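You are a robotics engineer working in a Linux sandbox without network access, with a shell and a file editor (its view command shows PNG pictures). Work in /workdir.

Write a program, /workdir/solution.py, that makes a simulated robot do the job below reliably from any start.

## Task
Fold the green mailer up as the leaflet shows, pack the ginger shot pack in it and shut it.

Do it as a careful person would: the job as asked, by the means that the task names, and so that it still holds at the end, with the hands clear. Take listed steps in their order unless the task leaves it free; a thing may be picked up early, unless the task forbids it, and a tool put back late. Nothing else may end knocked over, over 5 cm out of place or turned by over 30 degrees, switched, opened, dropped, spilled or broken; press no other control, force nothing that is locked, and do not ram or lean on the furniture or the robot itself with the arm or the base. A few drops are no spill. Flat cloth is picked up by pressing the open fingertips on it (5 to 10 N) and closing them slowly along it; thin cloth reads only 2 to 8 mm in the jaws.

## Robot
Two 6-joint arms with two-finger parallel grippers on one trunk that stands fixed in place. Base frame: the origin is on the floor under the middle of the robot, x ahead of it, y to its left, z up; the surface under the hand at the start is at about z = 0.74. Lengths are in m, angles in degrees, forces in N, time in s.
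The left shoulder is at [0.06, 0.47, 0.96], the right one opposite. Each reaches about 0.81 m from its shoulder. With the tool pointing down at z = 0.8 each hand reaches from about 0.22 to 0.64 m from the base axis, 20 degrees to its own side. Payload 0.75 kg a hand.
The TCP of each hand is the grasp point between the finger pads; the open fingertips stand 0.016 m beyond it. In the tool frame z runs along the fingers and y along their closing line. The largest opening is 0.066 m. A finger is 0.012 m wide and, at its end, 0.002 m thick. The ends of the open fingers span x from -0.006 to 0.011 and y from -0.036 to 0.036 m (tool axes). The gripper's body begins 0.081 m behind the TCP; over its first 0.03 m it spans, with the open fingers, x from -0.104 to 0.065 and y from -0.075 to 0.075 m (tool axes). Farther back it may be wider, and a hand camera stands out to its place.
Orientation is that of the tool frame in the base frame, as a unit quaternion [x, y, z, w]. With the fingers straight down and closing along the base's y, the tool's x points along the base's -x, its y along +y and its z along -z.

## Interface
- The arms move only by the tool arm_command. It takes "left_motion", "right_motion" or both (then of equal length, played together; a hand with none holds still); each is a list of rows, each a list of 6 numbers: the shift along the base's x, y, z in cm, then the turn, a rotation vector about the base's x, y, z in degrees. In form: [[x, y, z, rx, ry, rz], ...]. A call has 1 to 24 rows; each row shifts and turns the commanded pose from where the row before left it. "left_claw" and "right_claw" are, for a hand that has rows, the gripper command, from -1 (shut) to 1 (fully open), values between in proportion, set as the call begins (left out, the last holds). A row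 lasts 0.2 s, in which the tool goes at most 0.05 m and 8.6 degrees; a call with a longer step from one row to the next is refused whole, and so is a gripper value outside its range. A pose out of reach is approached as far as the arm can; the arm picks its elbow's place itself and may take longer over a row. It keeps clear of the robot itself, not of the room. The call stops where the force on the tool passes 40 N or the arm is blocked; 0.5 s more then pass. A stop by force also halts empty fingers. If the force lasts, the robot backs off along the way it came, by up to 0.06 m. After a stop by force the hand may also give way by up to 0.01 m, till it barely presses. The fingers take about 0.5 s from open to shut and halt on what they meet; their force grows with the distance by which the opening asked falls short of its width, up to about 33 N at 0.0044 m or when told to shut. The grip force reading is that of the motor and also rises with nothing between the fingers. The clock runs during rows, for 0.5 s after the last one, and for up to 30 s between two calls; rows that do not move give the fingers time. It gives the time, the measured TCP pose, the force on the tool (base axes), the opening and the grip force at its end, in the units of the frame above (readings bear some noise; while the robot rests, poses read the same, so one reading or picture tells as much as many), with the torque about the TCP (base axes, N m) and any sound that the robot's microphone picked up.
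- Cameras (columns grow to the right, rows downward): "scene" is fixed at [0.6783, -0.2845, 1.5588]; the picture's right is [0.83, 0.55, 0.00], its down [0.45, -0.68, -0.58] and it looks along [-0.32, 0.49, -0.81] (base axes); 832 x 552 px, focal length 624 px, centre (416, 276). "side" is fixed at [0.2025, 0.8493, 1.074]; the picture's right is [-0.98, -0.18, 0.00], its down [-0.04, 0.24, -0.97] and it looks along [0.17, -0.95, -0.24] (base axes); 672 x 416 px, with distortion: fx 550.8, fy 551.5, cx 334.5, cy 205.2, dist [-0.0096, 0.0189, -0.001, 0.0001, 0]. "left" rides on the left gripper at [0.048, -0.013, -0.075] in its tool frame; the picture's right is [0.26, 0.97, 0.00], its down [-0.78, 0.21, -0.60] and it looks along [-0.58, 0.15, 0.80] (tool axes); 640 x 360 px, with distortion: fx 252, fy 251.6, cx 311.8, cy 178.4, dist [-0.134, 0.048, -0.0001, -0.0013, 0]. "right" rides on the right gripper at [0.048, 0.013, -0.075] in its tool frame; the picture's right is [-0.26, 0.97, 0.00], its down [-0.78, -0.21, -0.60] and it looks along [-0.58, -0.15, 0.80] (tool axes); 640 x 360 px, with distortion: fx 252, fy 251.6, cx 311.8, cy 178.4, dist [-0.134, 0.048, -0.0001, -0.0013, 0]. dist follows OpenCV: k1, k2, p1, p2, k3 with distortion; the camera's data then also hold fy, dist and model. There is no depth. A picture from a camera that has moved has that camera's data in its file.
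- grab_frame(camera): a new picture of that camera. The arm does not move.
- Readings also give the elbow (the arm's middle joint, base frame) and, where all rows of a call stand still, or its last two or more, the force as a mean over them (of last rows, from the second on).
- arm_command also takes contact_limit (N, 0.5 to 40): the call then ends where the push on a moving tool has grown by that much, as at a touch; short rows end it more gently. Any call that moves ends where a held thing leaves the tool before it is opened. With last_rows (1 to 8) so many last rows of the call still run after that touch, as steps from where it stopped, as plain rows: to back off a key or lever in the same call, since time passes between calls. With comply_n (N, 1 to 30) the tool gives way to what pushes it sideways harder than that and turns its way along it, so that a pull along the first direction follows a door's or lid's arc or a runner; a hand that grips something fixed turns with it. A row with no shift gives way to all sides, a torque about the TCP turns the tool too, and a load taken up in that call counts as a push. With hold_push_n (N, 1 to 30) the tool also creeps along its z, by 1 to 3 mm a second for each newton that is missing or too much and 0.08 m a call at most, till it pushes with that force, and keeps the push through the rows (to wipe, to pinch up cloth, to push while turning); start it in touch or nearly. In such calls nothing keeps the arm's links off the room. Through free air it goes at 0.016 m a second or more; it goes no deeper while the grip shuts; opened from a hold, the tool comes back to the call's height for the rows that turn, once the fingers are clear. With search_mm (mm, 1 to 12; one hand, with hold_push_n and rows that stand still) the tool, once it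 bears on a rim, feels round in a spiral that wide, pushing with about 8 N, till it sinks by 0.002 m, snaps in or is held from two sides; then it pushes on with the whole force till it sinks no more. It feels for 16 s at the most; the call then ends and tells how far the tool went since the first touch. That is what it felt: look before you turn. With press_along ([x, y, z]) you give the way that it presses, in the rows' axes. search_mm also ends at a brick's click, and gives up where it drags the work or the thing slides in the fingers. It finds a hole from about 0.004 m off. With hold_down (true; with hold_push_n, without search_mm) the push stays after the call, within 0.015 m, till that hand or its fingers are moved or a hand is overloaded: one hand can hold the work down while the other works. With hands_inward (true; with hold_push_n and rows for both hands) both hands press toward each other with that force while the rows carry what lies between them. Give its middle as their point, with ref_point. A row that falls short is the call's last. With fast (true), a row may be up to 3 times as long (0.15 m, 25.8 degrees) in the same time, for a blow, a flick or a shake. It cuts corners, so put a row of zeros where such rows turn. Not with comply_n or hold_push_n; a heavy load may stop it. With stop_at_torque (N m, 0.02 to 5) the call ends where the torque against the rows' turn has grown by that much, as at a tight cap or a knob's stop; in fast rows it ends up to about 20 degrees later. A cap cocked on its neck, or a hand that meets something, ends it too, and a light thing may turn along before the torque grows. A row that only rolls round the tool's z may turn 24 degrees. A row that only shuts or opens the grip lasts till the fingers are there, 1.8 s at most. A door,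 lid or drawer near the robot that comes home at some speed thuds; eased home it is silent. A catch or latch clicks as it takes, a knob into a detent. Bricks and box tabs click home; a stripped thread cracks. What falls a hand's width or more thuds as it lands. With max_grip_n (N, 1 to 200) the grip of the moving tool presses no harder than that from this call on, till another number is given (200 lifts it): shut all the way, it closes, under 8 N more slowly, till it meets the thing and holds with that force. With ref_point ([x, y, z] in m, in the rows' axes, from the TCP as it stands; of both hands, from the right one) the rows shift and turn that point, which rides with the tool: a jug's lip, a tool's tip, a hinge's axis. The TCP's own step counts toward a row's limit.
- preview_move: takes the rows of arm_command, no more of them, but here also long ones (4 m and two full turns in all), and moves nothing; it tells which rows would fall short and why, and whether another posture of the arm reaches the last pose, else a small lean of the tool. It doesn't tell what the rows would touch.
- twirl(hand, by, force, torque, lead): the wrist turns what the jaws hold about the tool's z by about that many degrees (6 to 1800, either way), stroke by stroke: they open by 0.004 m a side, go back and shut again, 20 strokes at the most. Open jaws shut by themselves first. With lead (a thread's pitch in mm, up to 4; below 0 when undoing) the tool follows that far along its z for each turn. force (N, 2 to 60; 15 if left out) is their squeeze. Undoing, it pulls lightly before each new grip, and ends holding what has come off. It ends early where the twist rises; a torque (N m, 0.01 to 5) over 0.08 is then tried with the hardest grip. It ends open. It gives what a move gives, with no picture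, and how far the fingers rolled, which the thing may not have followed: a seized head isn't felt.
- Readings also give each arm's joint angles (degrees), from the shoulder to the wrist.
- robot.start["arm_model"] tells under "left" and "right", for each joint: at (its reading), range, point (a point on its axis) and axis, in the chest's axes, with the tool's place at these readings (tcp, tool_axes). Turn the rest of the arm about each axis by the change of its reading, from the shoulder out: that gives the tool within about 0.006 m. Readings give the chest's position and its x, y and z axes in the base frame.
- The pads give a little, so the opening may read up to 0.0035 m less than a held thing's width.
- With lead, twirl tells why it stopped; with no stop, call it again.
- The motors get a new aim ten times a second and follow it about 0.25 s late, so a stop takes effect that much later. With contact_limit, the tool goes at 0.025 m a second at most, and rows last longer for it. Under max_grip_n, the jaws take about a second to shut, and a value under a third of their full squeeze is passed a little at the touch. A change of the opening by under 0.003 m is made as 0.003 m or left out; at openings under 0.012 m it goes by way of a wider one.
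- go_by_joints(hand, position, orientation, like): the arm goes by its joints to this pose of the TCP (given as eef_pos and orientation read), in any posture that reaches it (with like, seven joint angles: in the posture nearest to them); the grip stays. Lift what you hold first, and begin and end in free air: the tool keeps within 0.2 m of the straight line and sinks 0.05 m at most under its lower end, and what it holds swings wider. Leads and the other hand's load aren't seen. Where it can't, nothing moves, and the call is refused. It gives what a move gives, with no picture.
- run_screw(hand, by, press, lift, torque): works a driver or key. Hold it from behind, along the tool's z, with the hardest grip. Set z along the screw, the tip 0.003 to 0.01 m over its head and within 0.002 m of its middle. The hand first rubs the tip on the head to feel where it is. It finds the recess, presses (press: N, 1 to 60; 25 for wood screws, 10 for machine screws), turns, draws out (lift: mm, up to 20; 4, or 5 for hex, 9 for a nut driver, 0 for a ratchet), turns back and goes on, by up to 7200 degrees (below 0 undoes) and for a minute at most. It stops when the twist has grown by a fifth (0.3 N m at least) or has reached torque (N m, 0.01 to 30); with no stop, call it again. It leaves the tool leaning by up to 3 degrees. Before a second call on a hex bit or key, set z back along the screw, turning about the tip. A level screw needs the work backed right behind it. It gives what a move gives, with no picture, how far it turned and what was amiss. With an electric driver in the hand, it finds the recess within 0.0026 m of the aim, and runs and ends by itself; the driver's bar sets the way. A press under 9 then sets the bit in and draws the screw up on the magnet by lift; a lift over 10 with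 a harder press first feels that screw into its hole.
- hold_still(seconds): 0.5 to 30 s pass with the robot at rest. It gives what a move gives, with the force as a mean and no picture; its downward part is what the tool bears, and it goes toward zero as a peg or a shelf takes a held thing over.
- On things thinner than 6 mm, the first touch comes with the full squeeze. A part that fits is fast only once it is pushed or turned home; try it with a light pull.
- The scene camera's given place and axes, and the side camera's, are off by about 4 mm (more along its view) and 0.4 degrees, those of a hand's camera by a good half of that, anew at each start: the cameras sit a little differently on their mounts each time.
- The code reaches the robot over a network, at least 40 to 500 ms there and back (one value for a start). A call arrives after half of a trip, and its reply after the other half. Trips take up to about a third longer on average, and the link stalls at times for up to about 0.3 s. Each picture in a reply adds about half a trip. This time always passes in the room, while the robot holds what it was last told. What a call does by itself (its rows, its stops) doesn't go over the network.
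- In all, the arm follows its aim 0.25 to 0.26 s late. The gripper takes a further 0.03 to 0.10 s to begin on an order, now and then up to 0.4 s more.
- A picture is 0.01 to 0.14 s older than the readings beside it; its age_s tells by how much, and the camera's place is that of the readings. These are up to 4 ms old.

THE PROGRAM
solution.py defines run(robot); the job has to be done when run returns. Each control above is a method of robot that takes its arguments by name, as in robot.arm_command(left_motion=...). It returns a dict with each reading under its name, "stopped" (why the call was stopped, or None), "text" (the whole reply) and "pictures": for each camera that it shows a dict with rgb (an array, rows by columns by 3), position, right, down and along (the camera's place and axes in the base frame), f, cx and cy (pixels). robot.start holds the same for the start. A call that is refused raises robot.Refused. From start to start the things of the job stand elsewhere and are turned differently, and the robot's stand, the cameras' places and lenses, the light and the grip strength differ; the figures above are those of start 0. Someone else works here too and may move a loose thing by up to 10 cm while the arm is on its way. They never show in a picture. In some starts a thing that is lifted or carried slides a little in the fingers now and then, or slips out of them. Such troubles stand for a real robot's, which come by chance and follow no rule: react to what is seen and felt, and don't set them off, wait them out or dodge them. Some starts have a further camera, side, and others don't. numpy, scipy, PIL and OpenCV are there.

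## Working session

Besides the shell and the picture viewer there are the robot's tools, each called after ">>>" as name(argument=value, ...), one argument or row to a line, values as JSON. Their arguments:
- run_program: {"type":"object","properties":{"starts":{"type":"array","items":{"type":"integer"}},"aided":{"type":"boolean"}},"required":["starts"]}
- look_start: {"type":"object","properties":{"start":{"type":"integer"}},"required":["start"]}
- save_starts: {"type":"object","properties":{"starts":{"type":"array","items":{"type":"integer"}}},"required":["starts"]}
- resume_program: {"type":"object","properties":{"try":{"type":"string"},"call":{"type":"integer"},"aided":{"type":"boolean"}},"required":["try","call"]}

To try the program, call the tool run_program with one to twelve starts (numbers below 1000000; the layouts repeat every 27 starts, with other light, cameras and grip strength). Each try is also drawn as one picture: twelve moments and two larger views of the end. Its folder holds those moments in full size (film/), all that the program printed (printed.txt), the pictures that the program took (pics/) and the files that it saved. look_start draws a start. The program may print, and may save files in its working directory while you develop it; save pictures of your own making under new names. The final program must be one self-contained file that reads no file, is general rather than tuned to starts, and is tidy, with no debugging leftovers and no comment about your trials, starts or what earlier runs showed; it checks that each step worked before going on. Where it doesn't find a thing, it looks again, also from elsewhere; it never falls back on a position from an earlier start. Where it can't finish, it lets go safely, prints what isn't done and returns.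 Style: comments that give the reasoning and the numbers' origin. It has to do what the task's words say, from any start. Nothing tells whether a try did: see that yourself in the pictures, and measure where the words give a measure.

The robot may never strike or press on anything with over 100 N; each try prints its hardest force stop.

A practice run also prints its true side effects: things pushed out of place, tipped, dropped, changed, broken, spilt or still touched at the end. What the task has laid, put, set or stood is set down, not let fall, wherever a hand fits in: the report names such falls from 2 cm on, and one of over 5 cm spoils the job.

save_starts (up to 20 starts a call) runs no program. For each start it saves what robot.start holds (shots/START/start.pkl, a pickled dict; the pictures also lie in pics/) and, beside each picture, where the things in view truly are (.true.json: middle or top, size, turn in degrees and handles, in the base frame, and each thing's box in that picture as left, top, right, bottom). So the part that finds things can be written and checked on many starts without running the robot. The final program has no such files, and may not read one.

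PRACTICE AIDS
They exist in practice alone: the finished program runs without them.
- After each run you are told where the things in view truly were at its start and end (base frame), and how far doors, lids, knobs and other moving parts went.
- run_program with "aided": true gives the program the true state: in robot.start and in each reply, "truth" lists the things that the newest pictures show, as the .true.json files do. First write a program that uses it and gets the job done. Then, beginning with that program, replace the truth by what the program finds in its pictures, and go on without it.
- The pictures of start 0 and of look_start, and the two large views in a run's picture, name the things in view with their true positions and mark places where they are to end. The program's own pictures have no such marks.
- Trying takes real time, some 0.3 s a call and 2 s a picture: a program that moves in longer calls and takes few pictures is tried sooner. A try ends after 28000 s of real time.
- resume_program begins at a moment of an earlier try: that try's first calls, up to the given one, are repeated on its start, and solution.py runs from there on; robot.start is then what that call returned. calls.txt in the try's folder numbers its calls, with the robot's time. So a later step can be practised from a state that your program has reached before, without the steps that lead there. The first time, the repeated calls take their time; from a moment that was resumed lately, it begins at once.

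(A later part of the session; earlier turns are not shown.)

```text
truly, parts that move: green mailer right front ear turns from 90 (shut) to 0 (open) degrees: -0 at the start, -11.4 to 146.7 on the way, 89.4 at the end; green mailer right inner wall turns from 90 (shut) to 0 (open) degrees: 0 at the start, 0 to 100.3 on the way, 85.5 at the end; green mailer right wall top turns from 90 (shut) to 0 (open) degrees: 0 at the start, -0.1 to 99.6 on the way, 93.6 at the end; green mailer right outer wall turns from 90 (shut) to 0 (open) degrees: 0 at the start, 0 to 90.5 on the way, 89.4 at the end; green mailer left inner wall turns from 90 (shut) to 0 (open) degrees: 0 at the start, 0 to 99.6 on the way, 87.3 at the end; green mailer left back ear turns from 90 (shut) to 0 (open) degrees: 0 at the start, -27.8 to 145.1 on the way, 89.5 at the end; green mailer left wall top turns from 90 (shut) to 0 (open) degrees: 0 at the start, 0 to 99.9 on the way, 91.9 at the end; green mailer left outer wall turns from 90 (shut) to 0 (open) degrees: -0 at the start, -0 to 90.6 on the way, 89.4 at the end
The mailer is folded, packed and shut.

start 465: the program ran to its end; ended at 1196 s after 663 calls; force stops 0; side effects: none; picture: runs/102_start465/film.png
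truly, at the start (base frame, m): green mailer middle [0.333, 0.093, 0.741], turned -111.0 degrees; ginger shot pack middle [0.421, -0.131, 0.758], turned -167.0 degrees; green mailer inside top [0.336, 0.091, 0.743], turned -111.0 degrees; green mailer left inner wall middle [0.391, 0.249, 0.741], turned to 0.0 degrees (shut 90.0, open 0.0); green mailer left wall top middle [0.382, 0.224, 0.741], turned to 0.0 degrees (shut 90.0, open 0.0); green mailer left outer wall middle [0.372, 0.198, 0.741], turned to -0.0 degrees (shut 90.0, open 0.0); green mailer left back ear middle [0.441, 0.167, 0.741], turned to 0.0 degrees (shut 90.0, open 0.0); green mailer right back ear middle [0.365, -0.034, 0.741], turned to 0.0 degrees (shut 90.0, open 0.0); green mailer right inner wall middle [0.274, -0.063, 0.741], turned to 0.0 degrees (shut 90.0, open 0.0); green mailer right wall top middle [0.283, -0.038, 0.741], turned to 0.0 degrees (shut 90.0, open 0.0); green mailer right outer wall middle [0.293, -0.012, 0.741], turned to 0.0 degrees (shut 90.0, open 0.0); green mailer right lid wing middle [0.443, -0.049, 0.741], turned to 0.0 degrees (shut 90.0, open 0.0); green mailer left front ear middle [0.3, 0.22, 0.741], turned to -0.0 degrees (shut 90.0, open 0.0); green mailer left lid wing middle [0.509, 0.127, 0.741], turned to 0.0 degrees (shut 90.0, open 0.0); kale wad middle [0.381, -0.25, 0.764], turned -85.0 degrees; green mailer right front ear middle [0.225, 0.019, 0.741], turned to -0.0 degrees (shut 90.0, open 0.0)
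truly, at the end (base frame, m): green mailer middle [0.352, 0.006, 0.741], turned -98.0 degrees; ginger shot pack middle [0.354, 0.004, 0.761], turned -98.0 degrees; green mailer inside top [0.356, 0.006, 0.743], turned -98.0 degrees; kale wad middle [0.381, -0.25, 0.764], turned -85.0 degrees; pineapple cube middle [0.31, -0.275, 0.764], turned -111.0 degrees; green mailer right wall top middle [0.34, -0.078, 0.789], turned to 93.5 degrees (shut 90.0, open 0.0); green mailer left wall top middle [0.364, 0.091, 0.789], turned to 91.1 degrees (shut 90.0, open 0.0); kale wad middle [0.377, -0.307, 0.764], turned -98.0 degrees; green mailer right outer wall middle [0.34, -0.081, 0.766], turned to 89.4 degrees (shut 90.0, open 0.0); green mailer left front ear middle [0.334, 0.095, 0.764], turned to 89.4 degrees (shut 90.0, open 0.0); green mailer left outer wall middle [0.365, 0.094, 0.766], turned to 89.4 degrees (shut 90.0, open 0.0); green mailer right back ear middle [0.369, -0.082, 0.764], turned to 89.5 degrees (shut 90.0, open 0.0); green mailer right inner wall middle [0.341, -0.074, 0.765], turned to 85.7 degrees (shut 90.0, open 0.0); green mailer left inner wall middle [0.364, 0.087, 0.766], turned to 88.0 degrees (shut 90.0, open 0.0); green mailer right lid wing middle [0.342, -0.066, 0.77], turned to 103.3 degrees (shut 90.0, open 0.0); green mailer right front ear middle [0.31, -0.074, 0.764], turned to 89.4 degrees (shut 90.0, open 0.0)
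truly, parts that move: green mailer left inner wall turns from 90 (shut) to 0 (open) degrees: 0 at the start, 0 to 108.6 on the way, 88 at the end; green mailer left wall top turns from 90 (shut) to 0 (open) degrees: 0 at the start, 0 to 99.5 on the way, 91.1 at the end; green mailer left outer wall turns from 90 (shut) to 0 (open) degrees: -0 at the start, -0 to 90.6 on the way, 89.4 at the end; green mailer left back ear turns from 90 (shut) to 0 (open) degrees: 0 at the start, -20.6 to 147.8 on the way, 89.5 at the end; green mailer right back ear turns from 90 (shut) to 0 (open) degrees: 0 at the start, -20.6 to 148 on the way, 89.5 at the end; green mailer right inner wall turns from 90 (shut) to 0 (open) degrees: 0 at the start, 0 to 109 on the way, 85.7 at the end; green mailer right wall top turns from 90 (shut) to 0 (open) degrees: 0 at the start, -0.2 to 99.2 on the way, 93.5 at the end; green mailer right outer wall turns from 90 (shut) to 0 (open) degrees: 0 at the start, 0 to 90.6 on the way, 89.4 at the end
The mailer is folded, packed and shut.
```

```bash
cd /workdir; cmp solution.py tools/final_102.py && echo same; cat tools/ends.py; ls runs | tail -14; cat runs/102_start456/printed.txt | tail -30; ls runs/102_start456/pics | tail -60
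```

```text
same
import cv2,glob,json,sys,numpy as np
T=[]
for d in sorted(glob.glob('/workdir/runs/'+sys.argv[1]+'*')):
    f=sorted(glob.glob(d+'/pics/*scene.png'))[-1];c=json.load(open(f[:-4]+'.json'));im=cv2.imread(f)
    v=np.array([.36,.005,.77])-c['position'];z=v@c['along'];u=int(c['cx']+c['f']*(v@c['right'])/z);w=int(c['cy']+c['f']*(v@c['down'])/z)
    im=cv2.copyMakeBorder(im,200,200,200,200,cv2.BORDER_CONSTANT)[w+200-85:w+200+85,u+200-105:u+200+105]
    im=cv2.resize(im,None,fx=1.5,fy=1.5,interpolation=cv2.INTER_CUBIC);cv2.putText(im,d.split('start')[-1],(4,18),0,.6,(255,255,255),2);T.append(im)
T+=[T[0]*0]*(-len(T)%4)
cv2.imwrite('/workdir/view/a.png',np.vstack([np.hstack(T[i:i+4]) for i in range(0,len(T),4)]))
101_start432
101_start434
102_start441
102_start442
102_start443
102_start445
102_start449
102_start451
102_start454
102_start456
102_start457
102_start459
102_start461
102_start465
While shutting the lid: the left hand has not got to where it was sent.
While shutting the lid: the left hand has not got to where it was sent.
While shutting the lid: the left hand has not got to where it was sent.
While shutting the lid: the left hand has not got to where it was sent.
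Stopped: shutting the lid did not succeed. Not done: shutting the lid, pressing the lid home.
666_left.json
666_left.png
667_right.json
667_right.png
668_scene.json
668_scene.png
687_left.json
687_left.png
688_right.json
688_right.png
689_scene.json
689_scene.png
694_left.json
694_left.png
695_right.json
695_right.png
696_scene.json
696_scene.png
720_left.json
720_left.png
721_right.json
721_right.png
722_scene.json
722_scene.png
727_left.json
727_left.png
728_right.json
728_right.png
729_scene.json
729_scene.png
753_left.json
753_left.png
754_right.json
754_right.png
755_scene.json
755_scene.png
760_left.json
760_left.png
761_right.json
761_right.png
762_scene.json
762_scene.png
787_left.json
787_left.png
788_right.json
788_right.png
789_scene.json
789_scene.png
794_left.json
794_left.png
795_right.json
795_right.png
796_scene.json
796_scene.png
821_left.json
821_left.png
822_right.json
822_right.png
823_scene.json
823_scene.png
```

```bash
cd /workdir; python3 - <<'E'
import cv2,glob,numpy as np
T=[]
for d in sorted(glob.glob('runs/102_*')):
    f=sorted(glob.glob(d+'/pics/*right.png'))[-1]
    im=cv2.imread(f)[50:280,165:475].copy()
    cv2.putText(im,d.split('start')[-1],(4,18),0,.6,(255,255,255),2);T.append(im)
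cv2.imwrite('view/b.png',np.vstack([np.hstack(T[i:i+4]) for i in range(0,len(T),4)]))
E
python3 tools/ends.py 102; ls runs/102_start456/pics/*.png | xargs -n1 basename | tr '\n' ' '
```

```text
000_left.png 000_right.png 000_scene.png 000_side.png 002_left.png 003_right.png 004_scene.png 007_scene.png 009_left.png 012_left.png 014_left.png 017_left.png 021_left.png 023_left.png 026_right.png 028_right.png 031_right.png 036_right.png 039_right.png 040_left.png 041_right.png 042_scene.png 044_right.png 045_scene.png 047_right.png 048_scene.png 050_right.png 051_scene.png 053_right.png 054_scene.png 060_right.png 062_right.png 076_left.png 077_right.png 078_scene.png 080_left.png 081_right.png 082_scene.png 090_left.png 091_right.png 092_scene.png 094_scene.png 096_left.png 098_left.png 101_left.png 103_left.png 106_left.png 108_left.png 112_left.png 115_left.png 117_right.png 119_right.png 122_right.png 124_right.png 126_right.png 129_right.png 132_right.png 135_right.png 136_left.png 137_right.png 138_scene.png 141_left.png 142_right.png 143_scene.png 150_left.png 151_right.png 152_scene.png 157_left.png 158_right.png 159_scene.png 169_left.png 170_right.png 171_scene.png 187_left.png 188_right.png 189_scene.png 192_left.png 193_right.png 194_scene.png 199_left.png 200_right.png 201_scene.png 205_left.png 206_right.png 207_scene.png 217_left.png 218_right.png 219_scene.png 228_left.png 229_right.png 231_scene.png 243_left.png 244_right.png 245_scene.png 248_left.png 249_right.png 250_scene.png 254_left.png 255_right.png 256_scene.png 273_left.png 274_right.png 275_scene.png 278_left.png 279_right.png 280_scene.png 283_left.png 284_right.png 285_scene.png 294_left.png 295_right.png 296_scene.png 299_left.png 300_right.png 301_scene.png 305_left.png 306_right.png 307_scene.png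 336_left.png 337_right.png 338_scene.png 341_left.png 342_right.png 343_scene.png 347_left.png 348_right.png 349_scene.png 378_left.png 379_right.png 380_scene.png 383_left.png 384_right.png 385_scene.png 389_left.png 390_right.png 391_scene.png 411_left.png 412_right.png 413_scene.png 425_left.png 426_right.png 427_scene.png 448_left.png 449_right.png 450_scene.png 462_left.png 463_right.png 464_scene.png 467_left.png 468_right.png 469_scene.png 478_left.png 479_right.png 480_scene.png 483_left.png 484_right.png 485_scene.png 489_left.png 490_right.png 491_scene.png 504_left.png 505_right.png 506_scene.png 518_left.png 519_right.png 520_scene.png 540_left.png 541_right.png 542_scene.png 554_left.png 555_right.png 556_scene.png 559_right.png 561_right.png 572_left.png 573_right.png 574_scene.png 580_left.png 581_right.png 582_scene.png 602_left.png 603_right.png 604_scene.png 608_left.png 609_right.png 610_scene.png 614_left.png 615_right.png 616_scene.png 625_left.png 626_right.png 627_scene.png 630_left.png 631_right.png 632_scene.png 637_left.png 638_right.png 639_scene.png 654_left.png 655_right.png 656_scene.png 659_left.png 660_right.png 661_scene.png 666_left.png 667_right.png 668_scene.png 687_left.png 688_right.png 689_scene.png 694_left.png 695_right.png 696_scene.png 720_left.png 721_right.png 722_scene.png 727_left.png 728_right.png 729_scene.png 753_left.png 754_right.png 755_scene.png 760_left.png 761_right.png 762_scene.png 787_left.png 788_right.png 789_scene.png 794_left.png 795_right.png 796_scene.png 821_left.png 822_right.png 823_scene.png 
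```

View /workdir/view/b.png

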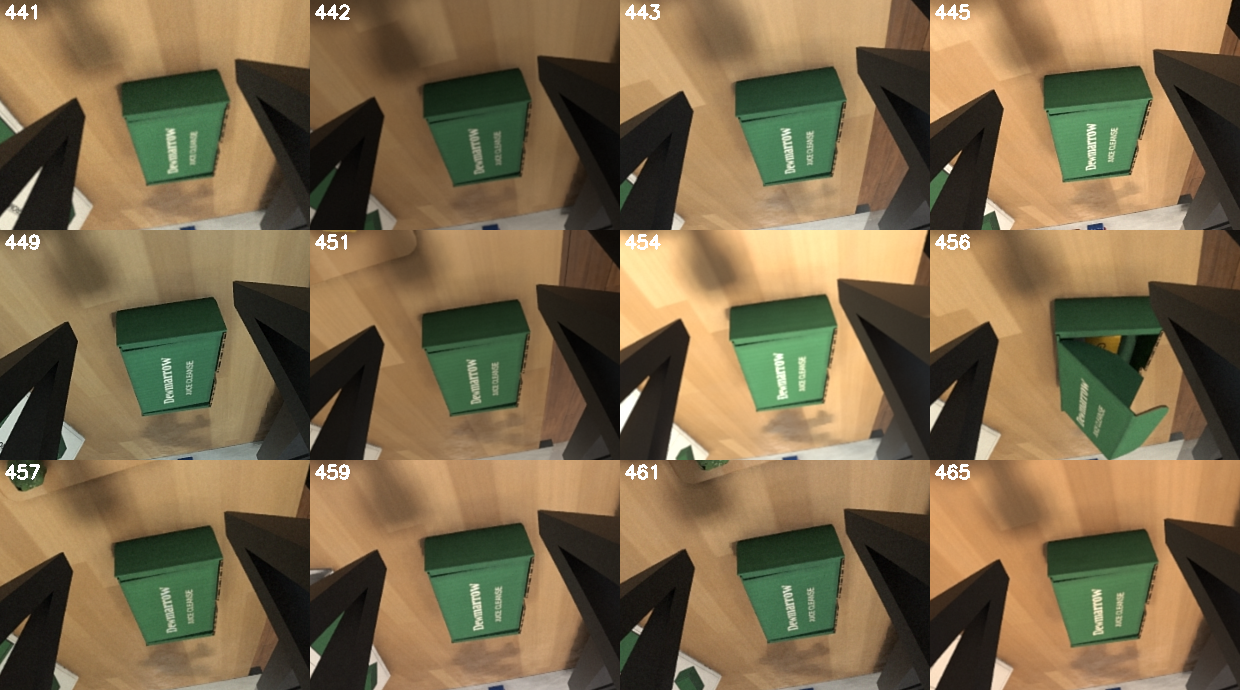

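View /workdir/view/a.png

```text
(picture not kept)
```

```bash
cd /workdir; cat src/p7_job.py
```

```text
# ---------------------------------------------------------------- the job

# A stage: what it is called, the mailer's place for it, the step, whether it is done, and the folds it changes.
Stage = namedtuple("Stage", "what place step done folds")


class Job(Folder):
    """Runs the folds in the leaflet's order, each until it is seen to be done."""

    def back_off(self):
        """Take both hands out the way they went in, the last to move first; a carried pack goes back to its place."""
        for hand in sorted(SIDE, key=lambda hand: hand != self.last_moved):
            arm = self.arms[hand]
            trail, arm.trail = arm.trail, []
            if trail:
                # The last move may have been stopped or blocked on its way.
                postures, opening = trail[-1]
                trail[-1] = postures[:1 + np.argmin(norm(np.array(postures) - arm.q, axis=1))], opening
            for postures, opening in trail[::-1]:
                with suppress(Trouble):
                    if opening > arm.claw:
                        self.grip(hand, opening)
                    self.play({hand: [(q, NO_FORCE) for q in postures[::-1]]}, still=0, touching=True)
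            with suppress(Trouble):
                self.grip(hand, max(arm.claw, min(arm.opening + 10, FULL)), max_grip_n=200)
                # From above the lid, the way out stays above it.
                _, y, z = self.where(hand)
                up = max((205 if z > 160 else 90) - z, 0)
                self.move(hand, self.now(hand, UP * up), self.now(hand, (0, max(190 - y, 0), up)))

    def stand_by(self):
        """Both hands go to their posts and look; if the mailer is not seen, they look again from higher up."""
        self.leave(LEFT, RIGHT)
        try:
            self.look(shift=8)
        except Trouble:
            self.move_together({hand: [self.now(hand, (-30, 20, 70))] for hand in SIDE})
            self.look(shift=12)
            self.leave(LEFT, RIGHT)

    def bring(self, place, leeway):
        """Put the pack out of the way, and the mailer at a working place unless it is near enough."""
        for _ in range(7):
            if not self.packed:
                self.find_pack()
            off = self.mailer.pose - place
            if self.pack_in_the_way():
                self.park_pack()
            elif norm(off[:2]) < leeway and abs(off[2]) < 0.45 * leeway:
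                return
            elif self.mailer["lid"] > 20:       # it hides the front wall, by which the mailer is carried
                return
            elif self.mailer["front"] < 60:
                self.drag_blank(place)
            else:
                self.carry(place)
                self.stand_by()
        raise Trouble("the mailer could not be slid to its place")

    def attempt(self, stage, tries=4):
        leeway = 14
        for _ in range(tries):
            if stage.done():
                return
            try:
                if stage.place is not None:
                    self.bring(stage.place, leeway)
                stage.step()
            except Trouble as trouble:
                print(f"While {stage.what}: {trouble}.")
                self.back_off()
                leeway = 8 if isinstance(trouble, OutOfReach) else 14
                for name in stage.folds:
                    self.expect(name, self.mailer[name], 20)
            self.stand_by()
        if not stage.done():
            raise Trouble(f"{stage.what} did not succeed")

    def stages(self):
        def fold(what, place, step, least, *folds):
            return Stage(what, place, step, lambda: min(self.mailer[name] for name in folds) >= least, folds)

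        def ears(hand):
            return fold(f"folding the {hand} ears", FOR_SIDES, lambda: self.fold_ears(hand), 60,
                        hand + " front ear", hand + " back ear")

        def side(hand, place):
            return Stage(f"locking the {hand} side wall", place, lambda: self.fold_side(hand),
                         lambda: hand in self.locked, (hand + " outer", hand + " top"))

        return [
            Stage("laying the blank out", self.for_walls, lambda: self.calibrate(SECOND_SURVEY),
                  lambda: len(self.calibration.blanks) > 1, ()),
            fold("folding the front wall", self.for_walls, self.fold_front, 72, "front"),
            fold("raising the back wall", self.for_walls, self.start_back, 25, "back"),
            fold("folding the back wall", self.for_walls, self.fold_back, 74, "back"),
            ears(LEFT),
            ears(RIGHT),
            side(RIGHT, FOR_SIDES),
            side(LEFT, FOR_LID),
            Stage("putting the pack in", FOR_LID, self.put_pack_in, lambda: self.packed, ()),
            fold("folding the left wing", FOR_LID, self.fold_left_wing, 85, "left wing"),
            fold("folding the right wing and the tuck flap", FOR_LID, self.fold_right_wing, 45, "tuck", "right wing"),
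            fold("shutting the lid", FOR_LID, self.shut_lid, 70, "lid"),
            fold("pressing the lid home", None, self.press_lid_again, 86, "lid"),
        ]


def run(robot):
    job = Job(robot)
    try:
        job.get_ready()
        for stage in job.stages():
            job.attempt(stage)
        print("The mailer is folded, packed and shut.")
    except Trouble as trouble:
        job.back_off()
        left = [stage.what for stage in job.stages() if not stage.done()]
        print(f"Stopped: {trouble}. Not done: {', '.join(left)}.")
```

```bash
cd /workdir; cat src/p6_folds.py
```

```text
# ---------------------------------------------------------------- folding
#
# What the numbers rest on: a crease yields at about 12 degrees under 1 N m for each metre of its
# length, and keeps half of the angle it was taken to, or 0.6 of it if held there for 5 s. So a
# wall that is to stand at 85 degrees is taken to 145. That moment would slide or tip the light
# mailer, so the other hand always holds it.

class Edge:
    """A point on a flat panel's edge, which a finger takes up round the crease."""

    def __init__(self, work, hand, crease, outward, point, inward, force):
        self.work, self.hand = work, hand
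        self.crease, self.point = vec(*crease, CARD / 2), vec(*point, 0)
        self.outward, self.inward = heading(outward), heading(inward)
        self.force = force      # what bends the crease from this point

    def turned(self, angle, point):
        turn = expm(np.cross(self.outward, UP) * rad(angle))
        return self.crease + turn @ (point - self.crease), turn

    def finger(self, R, opening):
        """The tip's corners of the finger that has the edge on its inner side."""
        return tip_corners(opening, (1 if R[:, 1] @ self.inward < 0 else -1) if opening else 0)

    def catch(self, R, push):
        """Set an open finger on the table and its pad against the edge. Gives the touch and the pad's point."""
        work, hand, inward = self.work, self.hand, self.inward
        corners = self.finger(R, FULL)
        pad = leading(R, inward, corners)
        edge = self.point + UP * ((R @ pad)[2] - (corners @ R.T)[:, 2].min())

        def at(before, height, force=NO_FORCE):
            return work.at(hand, edge - inward * before + UP * height, R, pad, force)

        work.move(hand, at(22, 45), step=28, turn=7, opening=FULL)
        work.move(hand, at(20, 15))
        work.move(hand, at(14, 5), step=5)
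        work.move(hand, at(9, 0, -6 * UP), step=4)
        work.move(hand, at(0, 0, 3 * inward - 6 * UP), at(0, 0, max(push + 1, 10) * inward - 5 * UP), step=3)
        return edge + inward * np.clip((work.where(hand, pad) - edge) @ inward, -3, 1), pad

    def lift(self, R, top, push, last_push):
        """Raise the edge by the pad's friction, so that the crease keeps a gap to get a finger into."""
        edge, pad = self.catch(R, push)

        def at(angle, share=1, gap=0):
            point, turn = self.turned(angle, edge + self.outward * gap)
            force = self.inward * np.interp(angle, (0, 20), (push, last_push)) + UP * self.force * min(1, angle / 15)
            return self.work.at(self.hand, point, R, pad, turn @ force * share)

        # It starts slowly, since the pad slips off an edge that is jerked.
        self.work.move(self.hand, *map(at, top * np.linspace(0, 1, 23)[1:] ** 1.5))
        self.work.move(self.hand, at(top * 0.9, 0, 2), at(top * 0.6, 0, 6), at(top * 0.3, 0, 10))

    def use(self, opening, table):
        """How the finger lies under the panel. Rows: angle, the tool's leans and heading, depth, offset."""
        self.opening, self.table = opening, table

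    def under(self, angle, share=0, gap=0):
        *lean, depth, offset = lookup(angle, self.table)
        R, corners = tool(*lean), self.finger(tool(*lean), self.opening)
        facing = -self.outward * np.sin(rad(max(angle, 60))) + UP * min(np.cos(rad(angle)), 0)
        pad = leading(R, facing, corners)
        point, turn = self.turned(angle, self.point + self.outward * gap + np.cross(UP, self.outward) * offset)
        # The edge rides on the finger's face while that is steeper than the panel, else the tip bears.
        slope = deg(np.arccos(-R[:, 2] @ self.outward)) + (0 if self.opening else 21)
        steeper = rad(max(angle, slope))
        point = point - depth * (self.outward * np.cos(steeper) + UP * np.sin(steeper))
        point[2] = max(point[2], 1 + (R @ pad)[2] - (tip_corners(self.opening) @ R.T)[:, 2].min())
        lever = (self.point - self.crease) @ self.outward
        force = turn @ (UP + self.inward * np.tan(rad(np.clip(slope - angle, 0, 50)))) * self.force * share
        force *= lever / (lever - depth)
        return self.work.at(self.hand, point, R, pad, force)

    def get_under(self, angle):
        work, hand, beside = self.work, self.hand, self.under(angle, gap=12)
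        work.move(hand, beside._replace(p=beside.p + UP * 30), step=28, turn=7, opening=self.opening)
        work.move(hand, beside, step=8)
        work.move(hand, self.under(angle), self.under(angle, 0.6), step=4)

    def sweep(self, angles, share=0, gap=0, step=10):
        way = [angle for a, b in zip(angles, angles[1:]) for angle in np.linspace(a, b, int(abs(b - a) / 8) + 2)[1:]]
        self.work.move(self.hand, *(self.under(angle, share, gap) for angle in way), step=step, touching=True)


class Folder(Preparer):
    """The folds, one method for each."""

    def hover(self, hand, pose, opening):
        """Go to a pose just short of the work and look, since the mailer may have been moved meanwhile."""
        before = self.mailer.pose
        self.enter(hand, pose(), opening=opening)
        self.look()
        if norm(self.mailer.pose - before) > 15:
            raise Trouble("the mailer has been moved")

    def hold_down(self, hand, x, y, R, force, opening=0):
        """Press a panel that stays flat onto the table."""
        lowest = leading(R, -UP, tip_corners(opening))

        def at(z, push=0):
            return self.at(hand, (x, y, z), R, lowest, -UP * push)

        self.hover(hand, lambda: at(80), opening)
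        self.move(hand, at(60), at(20))
        self.move(hand, at(7), step=6)
        self.move(hand, at(3, force), step=3)

    def lift_off(self, hand, shift=(0, 10, 80)):
        self.move(hand, self.now(hand, UP * 10), self.now(hand, shift))

    def raise_edge(self, name, edge, R, top, push, last_push, least):
        """Lift a flat panel till it stays up by the least angle.

        The pad slips if it presses too little, and also if it presses so hard that the mailer gives way.
        """
        for extra in (0, 1.5, 3, -1.5):
            if self.mailer[name] >= least:
                return
            edge.lift(R, top, push + extra, last_push + extra)
            self.expect(name, least, 6)
            self.move(edge.hand, self.now(edge.hand, UP * 45 - edge.inward * 15))
            self.look()
        if self.mailer[name] < least * 0.75:
            raise Trouble(f"the {name} wall does not come off the table")

    def let_spring_back(self, wall):
        """Beyond 135 degrees the ears' edges meet the side flaps. They may hook there, and creep free only slowly."""
        self.leave(LEFT, RIGHT)
        for _ in range(4):
            self.expect(wall, 98, 16)
            for hand in SIDE:
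                self.expect(f"{hand} {wall} ear", -4, 5)
            self.look(shift=8)
            if self.mailer[wall] < 100:
                return
            self.wait(20)

    def fold_front(self):
        R = tool(-8, 3, 270)
        self.enter(RIGHT, self.at(RIGHT, (-110, 75, 80), R), opening=FULL)
        self.hold_down(LEFT, 27, -8, tool(27, 24, 225), 22)
        self.lean(LEFT, (-7, 0, -22))
        self.look()
        edge = Edge(self, RIGHT, (-WALL_X, 0), 180, (-100.3, 30), 0, 4)
        # At 6 degrees its edge is 5 mm up, twice a fingertip's thickness.
        self.raise_edge("front", edge, R, 38, 9.5, 10, least=6)
        self.lean(LEFT, (-3, 0, -20))
        edge.use(26, [(20, -20, 14, 270, 7, 0), (45, -20, 14, 270, 8, 0), (80, -18, 16, 270, 12, 0),
                      (110, -18, 18, 270, 10, 0), (150, -18, 20, 270, 9, 0)])
        edge.get_under(self.mailer["front"])
        edge.sweep([self.mailer["front"], 142], share=1)
        self.expect("front", 80, 15)
        self.wait(8)
        edge.sweep([142, 100], step=15)
        edge.sweep([100, 80], gap=4)
        self.move(RIGHT, self.now(RIGHT, (-5, 20, 45)))
        self.lift_off(LEFT, (30, 40, 80))
        self.let_spring_back("front")

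    def start_back(self):
        """Back wall and lid rise as one. They are taken by a wing's corner, which the left hand reaches."""
        R = tool(0, 18, 118)
        self.enter(LEFT, self.at(LEFT, (170, 170, 120), R), opening=FULL)
        self.hold_down(RIGHT, -22, 15, tool(4, 16, 270), 15, opening=FULL)
        self.look()
        edge = Edge(self, LEFT, (WALL_X, 0), 0, (189, 93), 195, 1.8)
        # A hard push along the lid would buckle it, as would a finger that went deep before the edge can slide on it.
        self.raise_edge("back", edge, R, 44, 8, 7, least=3)
        edge.use(FULL, [(40, 0, 18, 118, 9, 0), (65, 2, 18, 106, 15, 0), (90, 5, 18, 92, 17, 0)])
        edge.get_under(self.mailer["back"])
        edge.sweep([self.mailer["back"], 88], share=1)
        self.expect("back", 36, 12)
        self.expect("lid", 1, 3)
        self.expect("left wing", 1, 3)
        edge.sweep([88, 60], gap=2)
        edge.sweep([60, 40], gap=12)
        self.move(LEFT, self.now(LEFT, (0, 60, 10)))
        self.lift_off(RIGHT)

    def fold_back(self):
        """Push the lid over from behind; past 126 degrees the tip slides down to spare the lid's crease."""
        self.hold_down(RIGHT, -15, 165, tool(-12, 25, 110), 18)
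        self.look()
        edge, angle = Edge(self, LEFT, (WALL_X, 0), 0, (244, 40), 180, 1.2), self.mailer["back"]
        edge.use(0, [(40, 12, 18, 150, 17, 0), (70, 24, 14, 170, 17, 0), (95, 28, 12, 180, 20, -25),
                     (126, 16, 12, 180, 25, -35), (131, 16, 12, 180, 95, -35), (136, 16, 12, 180, 152, -30),
                     (170, 8, 12, 180, 152, -30)])
        beside = edge.under(angle, gap=25)
        self.enter(LEFT, beside._replace(p=beside.p + self.mailer.axes @ vec(0, 110, 40)), opening=0)
        edge.get_under(angle)
        edge.sweep([angle, 126, 131, 136, 151], share=1)
        self.expect("back", 84, 15)
        self.wait(8)
        edge.sweep([151, 136], step=15)
        self.move(LEFT, *(self.at(LEFT, point, tool(*lean, 180)) for point, lean in (
            ((50, 15, 40), (28, 10)), ((75, 25, 50), (32, 10)), ((115, 60, 70), (28, 15)), ((90, 190, 110), (10, 15)))))
        self.lift_off(RIGHT)
        self.let_spring_back("back")

    def pinch_front(self, hand, y, R, z=16, opening=40):
        """Take the front wall between the fingers, low down. Gives that pose for any place of the mailer."""
        def at(z, x=-WALL_X, frame=None):
            return self.at(hand, (x, y, z), R, frame=frame)

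        self.hover(hand, lambda: at(85, -58), opening)
        self.move(hand, at(70, -58), at(z, -56))
        self.move(hand, at(z), opening=0, still=3, touching=True)
        if not 0.5 < self.arms[hand].opening < 8:
            raise Trouble("the front wall is not between the fingers")
        self.expect("front", 89, 3)
        return lambda pose: at(z, frame=self.mailer.at(pose))

    def release_front(self, hand, opening=40):
        self.lean(hand, NO_FORCE)
        self.grip(hand, opening)
        self.lift_off(hand, (-8, 20, 75))

    def carry(self, goal):
        """Slide the mailer along by its front wall."""
        # Once the sides are up, the fingers have to spare the pack and the gripper's body the wings.
        lean, z, opening = (-8, 30, 24) if len(self.locked) == 2 else (0, 16, 40)
        y, R = 44, tool(lean, 20, 270)
        ends = [self.at(RIGHT, (-WALL_X, y, z), R, frame=end) for end in (self.mailer, self.mailer.at(goal))]
        hand, front = RIGHT if self.reaches(RIGHT, ends, 10) else LEFT, self.mailer["front"]
        pinched = self.pinch_front(hand, y, R, z, opening)
        way = between(self.mailer.pose, goal, (12, 12, 4))
        self.mailer = self.mailer.at(goal)
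        self.move(hand, *map(pinched, way), touching=True)
        self.release_front(hand, opening)
        self.expect("front", front, 4)

    def push_ear(self, hand, wall, table, first, last, hold):
        """Take an ear round with the shut fingers. Rows: angle, the tool's leans and heading, radius, height."""
        end = 1 if wall == "back" else -1
        flanks = np.array([[x, y, -d] for d in range(0, 44, 2) for x in (-4.5 - TAPER * d, 4.5 + 0.34 * d)
                           for y in (-2.5 - TAPER * d, 2.5 + TAPER * d)])

        def at(angle, gap=0, push=0):
            *lean, radius, z = lookup(angle, table)
            R, along, normal = tool(*lean), heading(90 + end * angle), heading(90 + end * (angle + 90))
            crease = vec((WALL_X + z / np.tan(rad(self.mailer[wall]))) * end, 85, z)
            # Of the fingers' flanks, what lies within the ear's outline touches first.
            points = flanks @ R.T
            out = points @ along + radius
            points = points[(points[:, 2] + z < np.interp(out, [24, 47.6], [45, 29])) & (out < 50)]
            return self.at(hand, crease + along * radius - normal * (1.5 + (points @ normal).max() + gap), R,
                           force=normal * push)

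        beside = at(first, gap=9)
        self.move(hand, beside._replace(p=beside.p + self.mailer.axes @ vec(0, 20 * SIDE[hand], 45)), step=28, turn=7)
        self.move(hand, beside)
        self.move(hand, *(at(angle, push=1.5) for angle in np.arange(last, first, -6)[::-1]), step=8)
        self.expect(f"{hand} {wall} ear", last * (0.58 if hold else 0.45), 20)
        if hold:
            self.wait(hold)
        self.move(hand, *map(at, np.linspace(last, last * 0.55, 5)[1:-1]), at(last * 0.55, gap=4))
        self.move(hand, self.now(hand, (-10 if hold else 0, 20, 45)))

    def fold_ears(self, hand):
        """The lid's wing stands over the back ear, so that ear is first nudged out from under it."""
        self.hold_down(OTHER[hand], -12, 120, tool(-8, 26, 170), 20)
        self.look()
        self.enter(hand, self.at(hand, (60, 175, 70), tool(0, 35, 90)), opening=0)
        self.push_ear(hand, "back", [(0, 0, 35, 90, 41, 13), (50, 0, 35, 90, 41, 18)], -3, 50, 0)
        self.move(hand, self.at(hand, (0, 180, 80), tool(0, 5, 60)),
                  self.at(hand, (0, 160, 80), tool(-22, 3, 10)), step=25)
        self.push_ear(hand, "back", [(25, -29, 3, 0, 40, 15), (80, -22, 6, 0, 37, 20)], 19, 148, 5)
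        self.push_ear(hand, "front", [(0, -20, 4, 20, 40, 10), (50, -16, 14, 20, 42, 11), (70, -10, 20, 20, 42, 12),
                                      (98, -10, 20, 20, 31, 14), (150, -12, 12, 15, 35, 17)], -2, 148, 5)
        self.expect("front", self.mailer["front"] - 3, 5)
        self.expect("back", self.mailer["back"] - 2, 4)
        self.move(hand, self.at(hand, (-20, 170, 80), tool(0, 10, 60)), step=25)
        self.lift_off(OTHER[hand])

    def square_back(self, hand):
        """Push the lid upright again: with the back wall leaning, its ears stand too high for the side walls."""
        R = tool(2, 48, 180)
        self.enter(hand, self.at(hand, (20, 190, 110), R), self.at(hand, (95, 150, 110), R),
                   self.at(hand, (95, 100, 105), R), opening=0)
        self.move(hand, self.at(hand, (52, 100, 105), R), step=8, touching=True)
< truncated lines 282-382 >
...30, 100, 12), opening=30, still=2, step=30)
        self.move(hand, self.straddle(hand, 30, 100, 75, 5))
        for name, angle, spread in (("outer", 72, 12), ("top", 60, 10), ("inner", 85, 15)):
            self.expect(f"{hand} {name}", angle, spread)

    def press_side(self, hand, x):
        """Press on the double wall's inner edge: the tabs are home at about 22 N."""
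        def at(z, push=0):
            return self.at(hand, (x, 83, z), tool(-9, 0, 0), force=vec(0, -0.1, -1) * push)

        self.move(hand, at(75), opening=0, still=2)
        self.move(hand, at(56), step=8)
        self.move(hand, at(52, 22), step=4, still=4)
        bore = abs(self.where(hand)[2] - 52) < 6
        self.move(hand, at(75))
        return bore

    def fold_side(self, hand):
        def bent(*names):
            return sum(self.mailer[f"{hand} {name}"] for name in names)

        def stays_up():
            return bent("outer") >= 80 and bent("top", "inner") > 110

        def again():
            self.leave(hand)
            self.look()

        holder = OTHER[hand]
        self.pinch_front(holder, 44, tool(0, 20, 270))
        self.lean(holder, (0, 0, -15))
        self.look()
        if self.mailer["back"] < 83:
            self.square_back(hand)
        for _ in range(3):
            if bent("outer", "top", "inner") < 12:
                self.curl_side(hand)
                again()
        if bent("outer") < 35:
            self.raise_side(hand)
            again()
        # Each side has two tabs, each of which clicks once; nothing else here does.
        for _ in range(3):
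            if bent("outer") < 35 or stays_up() and self.clicks >= 2:
                break
            if stays_up():
                self.enter(hand, self.straddle(hand, 30, 100, 90), opening=30)
                self.move(hand, self.straddle(hand, 30, 100, 12), step=8, touching=True)
            else:
                self.clicks = 0
                self.roll_side(hand)
            self.latch_side(hand)
            again()
        if not stays_up():
            raise Trouble(f"the {hand} side wall does not stay up")
        self.enter(hand, self.straddle(hand, 0, 100, 90), opening=0)
        # First in the middle, then over each tab if the two have not been heard.
        for x in (0, -25, 15):
            if self.press_side(hand, x) and self.clicks >= 2:
                self.locked.add(hand)
                locked = ("outer", 89.5), ("top", 90), ("inner", 89), ("front ear", 89.5), ("back ear", 89.5)
                for name, angle in locked:
                    self.expect(f"{hand} {name}", angle, 1.5)
                self.expect("back", 88, 2)
                self.release_front(holder)
                return
        raise Trouble(f"the tabs of the {hand} side wall have not clicked home")

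    def pack_in_box(self):
        return self.packed or len(self.locked) == 2 and norm(self.pack[:2] - self.mailer.pose[:2]) < 70

    def in_box(self, x, y, z, turn=0, push=0, grasp=tool(0, 0, 0)):
        """The right hand with its jaws across the pack, tilted to keep the gripper's body off the lid."""
        R = self.mailer.axes @ yaw(turn) @ expm(rad([0, 15 / grasp[2, 2], 0])) @ yaw(-90) @ grasp
        return Pose(self.mailer.centre + self.mailer.axes @ vec(x, y, z) - R @ TIP, R, -UP * push)

    def set_pack_down(self, y, grasp):
        at = partial(self.in_box, grasp=grasp)
        # The loaded arm comes to rest a few mm beside its aim, about half of which would last.
        y -= np.clip(-self.where(RIGHT)[1] - y, -5, 5) / 2
        self.move(RIGHT, at(-4, y, 40), at(-3, y, 31, push=3), step=4, touching=True)
        self.release_pack(61)
        self.move(RIGHT, at(-8, y, 48), at(-16, y, 90))

    def carry_pack_in(self):
        """The pack goes round the lid, and is only lifted as far as the wall needs: it may slip."""
        grasp, beyond = self.take_pack()
        at, outwards = partial(self.in_box, grasp=grasp), max(215 - self.where(RIGHT)[1], 0)
        self.move(RIGHT, self.now(RIGHT, UP * 22), step=8, **HELD)
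        self.move(RIGHT, self.now(RIGHT, UP * 25), self.now(RIGHT, (0, outwards, 25)), at(-10, -215, 75),
                  at(-10, -170, 92), at(-10, beyond, 92), step=20, **HELD)
        self.move(RIGHT, at(-9, beyond, 52), at(-5, beyond, 44), step=8, **HELD)
        self.set_pack_down(beyond, grasp)

    def see_pack_in_box(self):
        """Gives its x, y and turn from the middle of the box."""
        self.move(RIGHT, self.in_box(-20, -35, 100), opening=FULL)
        self.look()
        seen, shown = find_pack(self.views[1:2], self.mailer.pose[:2], (48, 64))
        if shown < 0.25:
            raise Trouble("the pack is not seen in the box")
        # It stands a card's thickness higher than on the table, and so seems 2 mm farther from the camera.
        x, y, _ = vec(*(seen - self.mailer.pose)[:2], 0) @ self.mailer.axes - (0, 2, 0)
        return x, y, wrap(seen[2] - self.mailer["base"] - 90, 180)

    def straighten_pack(self, x, y, turn):
        """Take the pack again where it lies in the box, and set it down square."""
        at, x = self.in_box, min(x, 1)      # farther back the hand would push the lid
        self.move(RIGHT, at(x - 16, y, 90, turn), at(x - 6, y, 48, turn), at(x, y, 31, turn), step=8, touching=True)
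        self.grip(RIGHT, 0, still=8, max_grip_n=10)
        if abs(self.arms[RIGHT].opening - PACK_SIZE[1]) > 6:
            raise Trouble("the pack is not between the fingers")
        middle = -self.where(RIGHT)[1] - y
        self.move(RIGHT, at(x, y, 42, turn), at(-4, middle, 42), step=4, touching=True)
        self.set_pack_down(middle, tool(0, 0, 0))

    def nudge_pack(self, hand, x, stop):
        """Push the pack's end with the shut fingertips, from the gap beside it, till they are at y = stop.

        The light box would slide along, so the other hand presses on the opposite wall meanwhile. It
        leans outwards to keep the two grippers apart.
        """
        def in_gap(y, z):
            return self.at(hand, (x, y, z), tool(-17, 0, 0))

        def on_wall(y, z, push=0):
            R = tool(-12, 20, 0)
            return self.at(holder, (x, y, z), R, leading(R, -UP, tip_corners()), -UP * push)

        holder = OTHER[hand]
        self.hover(holder, lambda: on_wall(100, 90), 0)
        self.move(holder, on_wall(85, 70), on_wall(85, 56), step=8)
        self.move(holder, on_wall(85, 51, 9), step=3)
        self.enter(hand, in_gap(100, 90), in_gap(74, 70), opening=0)
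        self.move(hand, in_gap(74, 48), step=8)
        self.move(hand, in_gap(74, 35), step=3, touching=True)
        # The joints stick and slip, so the way goes in short steps and by the readings.
        for y in np.arange(71, stop - 8, -1.5):
            if self.where(hand)[1] < stop + 0.75:
                break
            self.move(hand, in_gap(y, 35), touching=True)
        self.move(hand, in_gap(71, 50), step=5, touching=True)
        self.move(hand, in_gap(74, 70), in_gap(100, 90))
        self.move(holder, on_wall(85, 70), on_wall(100, 90))
        self.leave(LEFT, RIGHT)

    def put_pack_in(self):
        """Set the pack down in the box, and see to it that it lies in the middle.

        The lid's wings will come down 4.5 mm from its ends, the tuck flap 20 mm before it.
        """
        beside = partial(self.in_box, -16, -150, 100)
        stops = {hand: PACK_SIZE[0] / 2 + 2.5 for hand in SIDE}     # the shut fingertips are 5 mm thick
        pushed = None
        if self.pack_in_box():
            self.enter(RIGHT, beside(), opening=FULL)
        else:
            self.carry_pack_in()
        for leeway in (2.5, 3, 3, 3.5):
            x, y, turn = self.see_pack_in_box()
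            room_in_front = x - 1.1 * abs(turn) > -14
            self.packed = room_in_front and abs(y) + 0.25 * abs(turn) < leeway
            if self.packed:
                break
            # Beyond x = 3 the back finger would land on the pack, and tip it.
            if x < 3 and (abs(turn) > 6 or not room_in_front):
                self.straighten_pack(x, y, turn)
                pushed = None
                continue
            if pushed:      # what the last push has left is that hand's error
                stops[pushed] -= np.clip(y * SIDE[pushed], -4, 4)
            pushed = LEFT if y > 0 else RIGHT
            self.move(RIGHT, beside())
            self.leave(RIGHT)
            self.nudge_pack(pushed, min(x, 5), stops[pushed])
            self.enter(RIGHT, beside(), opening=FULL)
        self.move(RIGHT, beside())

    def hold_tuck(self, hand):
        """Hold the mailer by the upright tuck flap: that steadies the lid while a wing is folded."""
        R = tool(0, 22, 90)

        def at(y, z, push=0):
            return self.at(hand, (55, y, z), R, force=-UP * push)

        self.hover(hand, lambda: self.at(hand, (55, 170, 170), tool(0, 35, 90)), 33)
        self.move(hand, at(102, 175), step=25, turn=8)
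        self.move(hand, at(32, 172), at(-8, 142))
        self.move(hand, at(-8, 142), opening=0, still=3, touching=True)
        if not 0.5 < self.arms[hand].opening < 8:
            raise Trouble("the tuck flap is not between the fingers")
        self.move(hand, at(-8, 142, 15))
        self.look()

    def release_tuck(self, hand):
        R = tool(0, 22, 90)
        self.lean(hand, NO_FORCE)
        self.move(hand, self.at(hand, (55, 0, 150), R), opening=33, still=2)
        self.move(hand, self.at(hand, (55, 40, 172), R), self.at(hand, (55, 115, 180), R), step=25)

    def squeeze_wing(self, hand):
        """Push the wing round with the finger behind it, then squeeze it flat onto the lid."""
        R, crease = tool(0, 85, 90), vec(55.5, 77.2, 118)

        def at(opening, x, y, force=(0, 0)):
            return self.at(hand, crease + (x, y, 0), R, vec(3, np.sign(-R[0, 1]) * opening / 2, 16), vec(*force, 0))

        self.enter(hand, at(36, 18, 65), opening=36)
        self.move(hand, at(36, 18, 25))
        self.move(hand, at(36, -10, 27, (-2, 0)), at(36, -26, 24, (-2, -1)), at(36, -33, 12, (-1, -2)),
                  at(36, -30, 0, (0, -2)), at(36, -28, -6, (0, -2)), step=6)
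        self.move(hand, at(27, -23, -10, (0, -2)), at(27, -22, -27, (0, -1)), opening=27, step=6)
        self.move(hand, at(0, -1.5, -27), opening=0, still=3, touching=True)
        if not 4 < self.arms[hand].opening < 10:
            raise Trouble(f"the {hand} wing is not flat on the lid between the fingers")

    def release_wing(self, hand, opening):
        self.grip(hand, opening, still=2)
        self.move(hand, self.now(hand, (0, 75, 5)))
        self.expect(hand + " wing", 102, 3)

    def fold_left_wing(self):
        self.hold_tuck(RIGHT)
        self.squeeze_wing(LEFT)
        self.wait(5)
        self.release_wing(LEFT, 50)
        self.release_tuck(RIGHT)

    def on_lid(self, angle, lean, finger, opening, up, out, force=(0, 0), y=-30):
        """The left hand's front (1) or back (-1) finger at a point that turns with the lid round its crease."""
        turn, R = expm(rad([0, -angle, 0])), tool(0, 22, 90)
        return self.at(LEFT, vec(WALL_X, 0, 49.5) + turn @ vec(out, y, up), expm(rad([0, -lean, 0])) @ R,
                       vec(3, finger * np.sign(-R[0, 1]) * opening / 2, 16), -turn @ vec(force[0], 0, force[1]))

    def fold_right_wing(self):
        """While the right hand holds wing and lid, the left bends the tuck flap.

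        The lid has no catch: the flap has to spring against the front wall to hold it. So the flap
        is bent no farther than it needs to get in.
        """
        def on_tuck(x, z, lean_x, force=(0, 0), y=-30):
            R = tool(lean_x, 22, 90)
            pad = vec(3, np.sign(-R[0, 1]) * 17, 16)
            return self.at(LEFT, (55.5 + x, y, 151 + z), R, pad, vec(force[0], 0, force[1]))

        self.hold_tuck(LEFT)
        self.squeeze_wing(RIGHT)
        self.lean(RIGHT, (0, 0, -6))
        self.release_tuck(LEFT)
        self.move(LEFT, on_tuck(22, 32, -12, y=115), on_tuck(22, 27, -12), step=20, opening=34)
        self.move(LEFT, on_tuck(-10, 29, -12, (-3, 0)), on_tuck(-28, 26, -12, (-4, -2)), on_tuck(-35, 14, -8, (-2, -3)),
                  on_tuck(-31, 0, -3, (0, -5)), on_tuck(-27, -9, 0, (0, -5)), step=6)
        self.expect("tuck", 64, 10)
        self.wait(5)
        self.move(LEFT, on_tuck(-28, 10, 0), on_tuck(-28, 38, 0), on_tuck(-28, 38, 0, y=160), step=20)
        self.release_wing(RIGHT, 40)

    def shut_lid(self):
        """One finger keeps the tuck flap bent, the other lies behind the lid and takes it down."""
        def cage(angle, opening=28, up=92, force=(0.5, 5), y=-30):
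            lean, = lookup(angle, [(0, 0), (40, 13), (55, 20), (74, 35)])
            return self.on_lid(angle, lean, 1, opening, up, -9 - opening / 2, force, y)

        def slope():
            return self.mailer["lid"] + self.mailer["back"] - 90

        # The right fingertips stand behind the back wall, in line with the push of closing. They come
        # from aslant, so that the gripper's body stays beside the mailer.
        R = tool(24, 44, 45)
        self.enter(RIGHT, self.at(RIGHT, (80, 160, 90), R), opening=0)
        self.hover(LEFT, lambda: cage(slope(), 34, 140, (0, 0), 160), 34)
        self.move(RIGHT, self.at(RIGHT, (70, 75, 30), R))
        behind = self.at(RIGHT, (56, 55, 22), R, leading(R, heading(180), tip_corners()))
        self.move(RIGHT, behind, step=8, touching=True)
        self.move(LEFT, cage(slope(), 34, 140, (0, 0)), step=25)
        self.move(LEFT, *(cage(slope(), 34, up, (0, push)) for up, push in ((120, 0), (105, 4), (96, 4))), step=5)
        # The bent flap stands 37 mm out from the lid. Wider jaws would slip off its end and wedge it between them.
        self.move(LEFT, cage(slope()), opening=28, still=2)
        # In two goes, so that a wing which lands on a wall is noticed before the push has grown.
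        for angles in (np.linspace(slope(), 54, 6)[1:], (64, 74)):
            self.move(LEFT, *map(cage, angles), step=6)
        self.move(LEFT, self.on_lid(76, 12, -1, 34, 76, 1.5, (2, 0)), opening=34)
        self.press_lid(5)
        self.move(RIGHT, self.at(RIGHT, (70, 75, 30), R), self.at(RIGHT, (80, 160, 90), R))

    def press_lid(self, seconds):
        """One finger presses the lid home, the other stands clear before the front wall."""
        for angle, push in ((82, 3), (88, 5), (91, 12)):
            self.move(LEFT, self.on_lid(angle, 5, -1, 42, 77, 1.5, (push, 0)), step=4, still=3, opening=42)
        self.expect("lid", 88, 10)
        self.expect("tuck", 90, 7)
        self.wait(seconds)
        self.move(LEFT, self.on_lid(88, 5, -1, 42, 77, 11), self.on_lid(88, 5, -1, 42, 77, 70))

    def press_lid_again(self):
        angle = self.mailer["lid"]
        self.hover(LEFT, lambda: self.on_lid(angle, 5, -1, 42, 77, 70), 42)
        self.move(LEFT, self.on_lid(angle, 5, -1, 42, 77, 10))
        self.press_lid(12)
```

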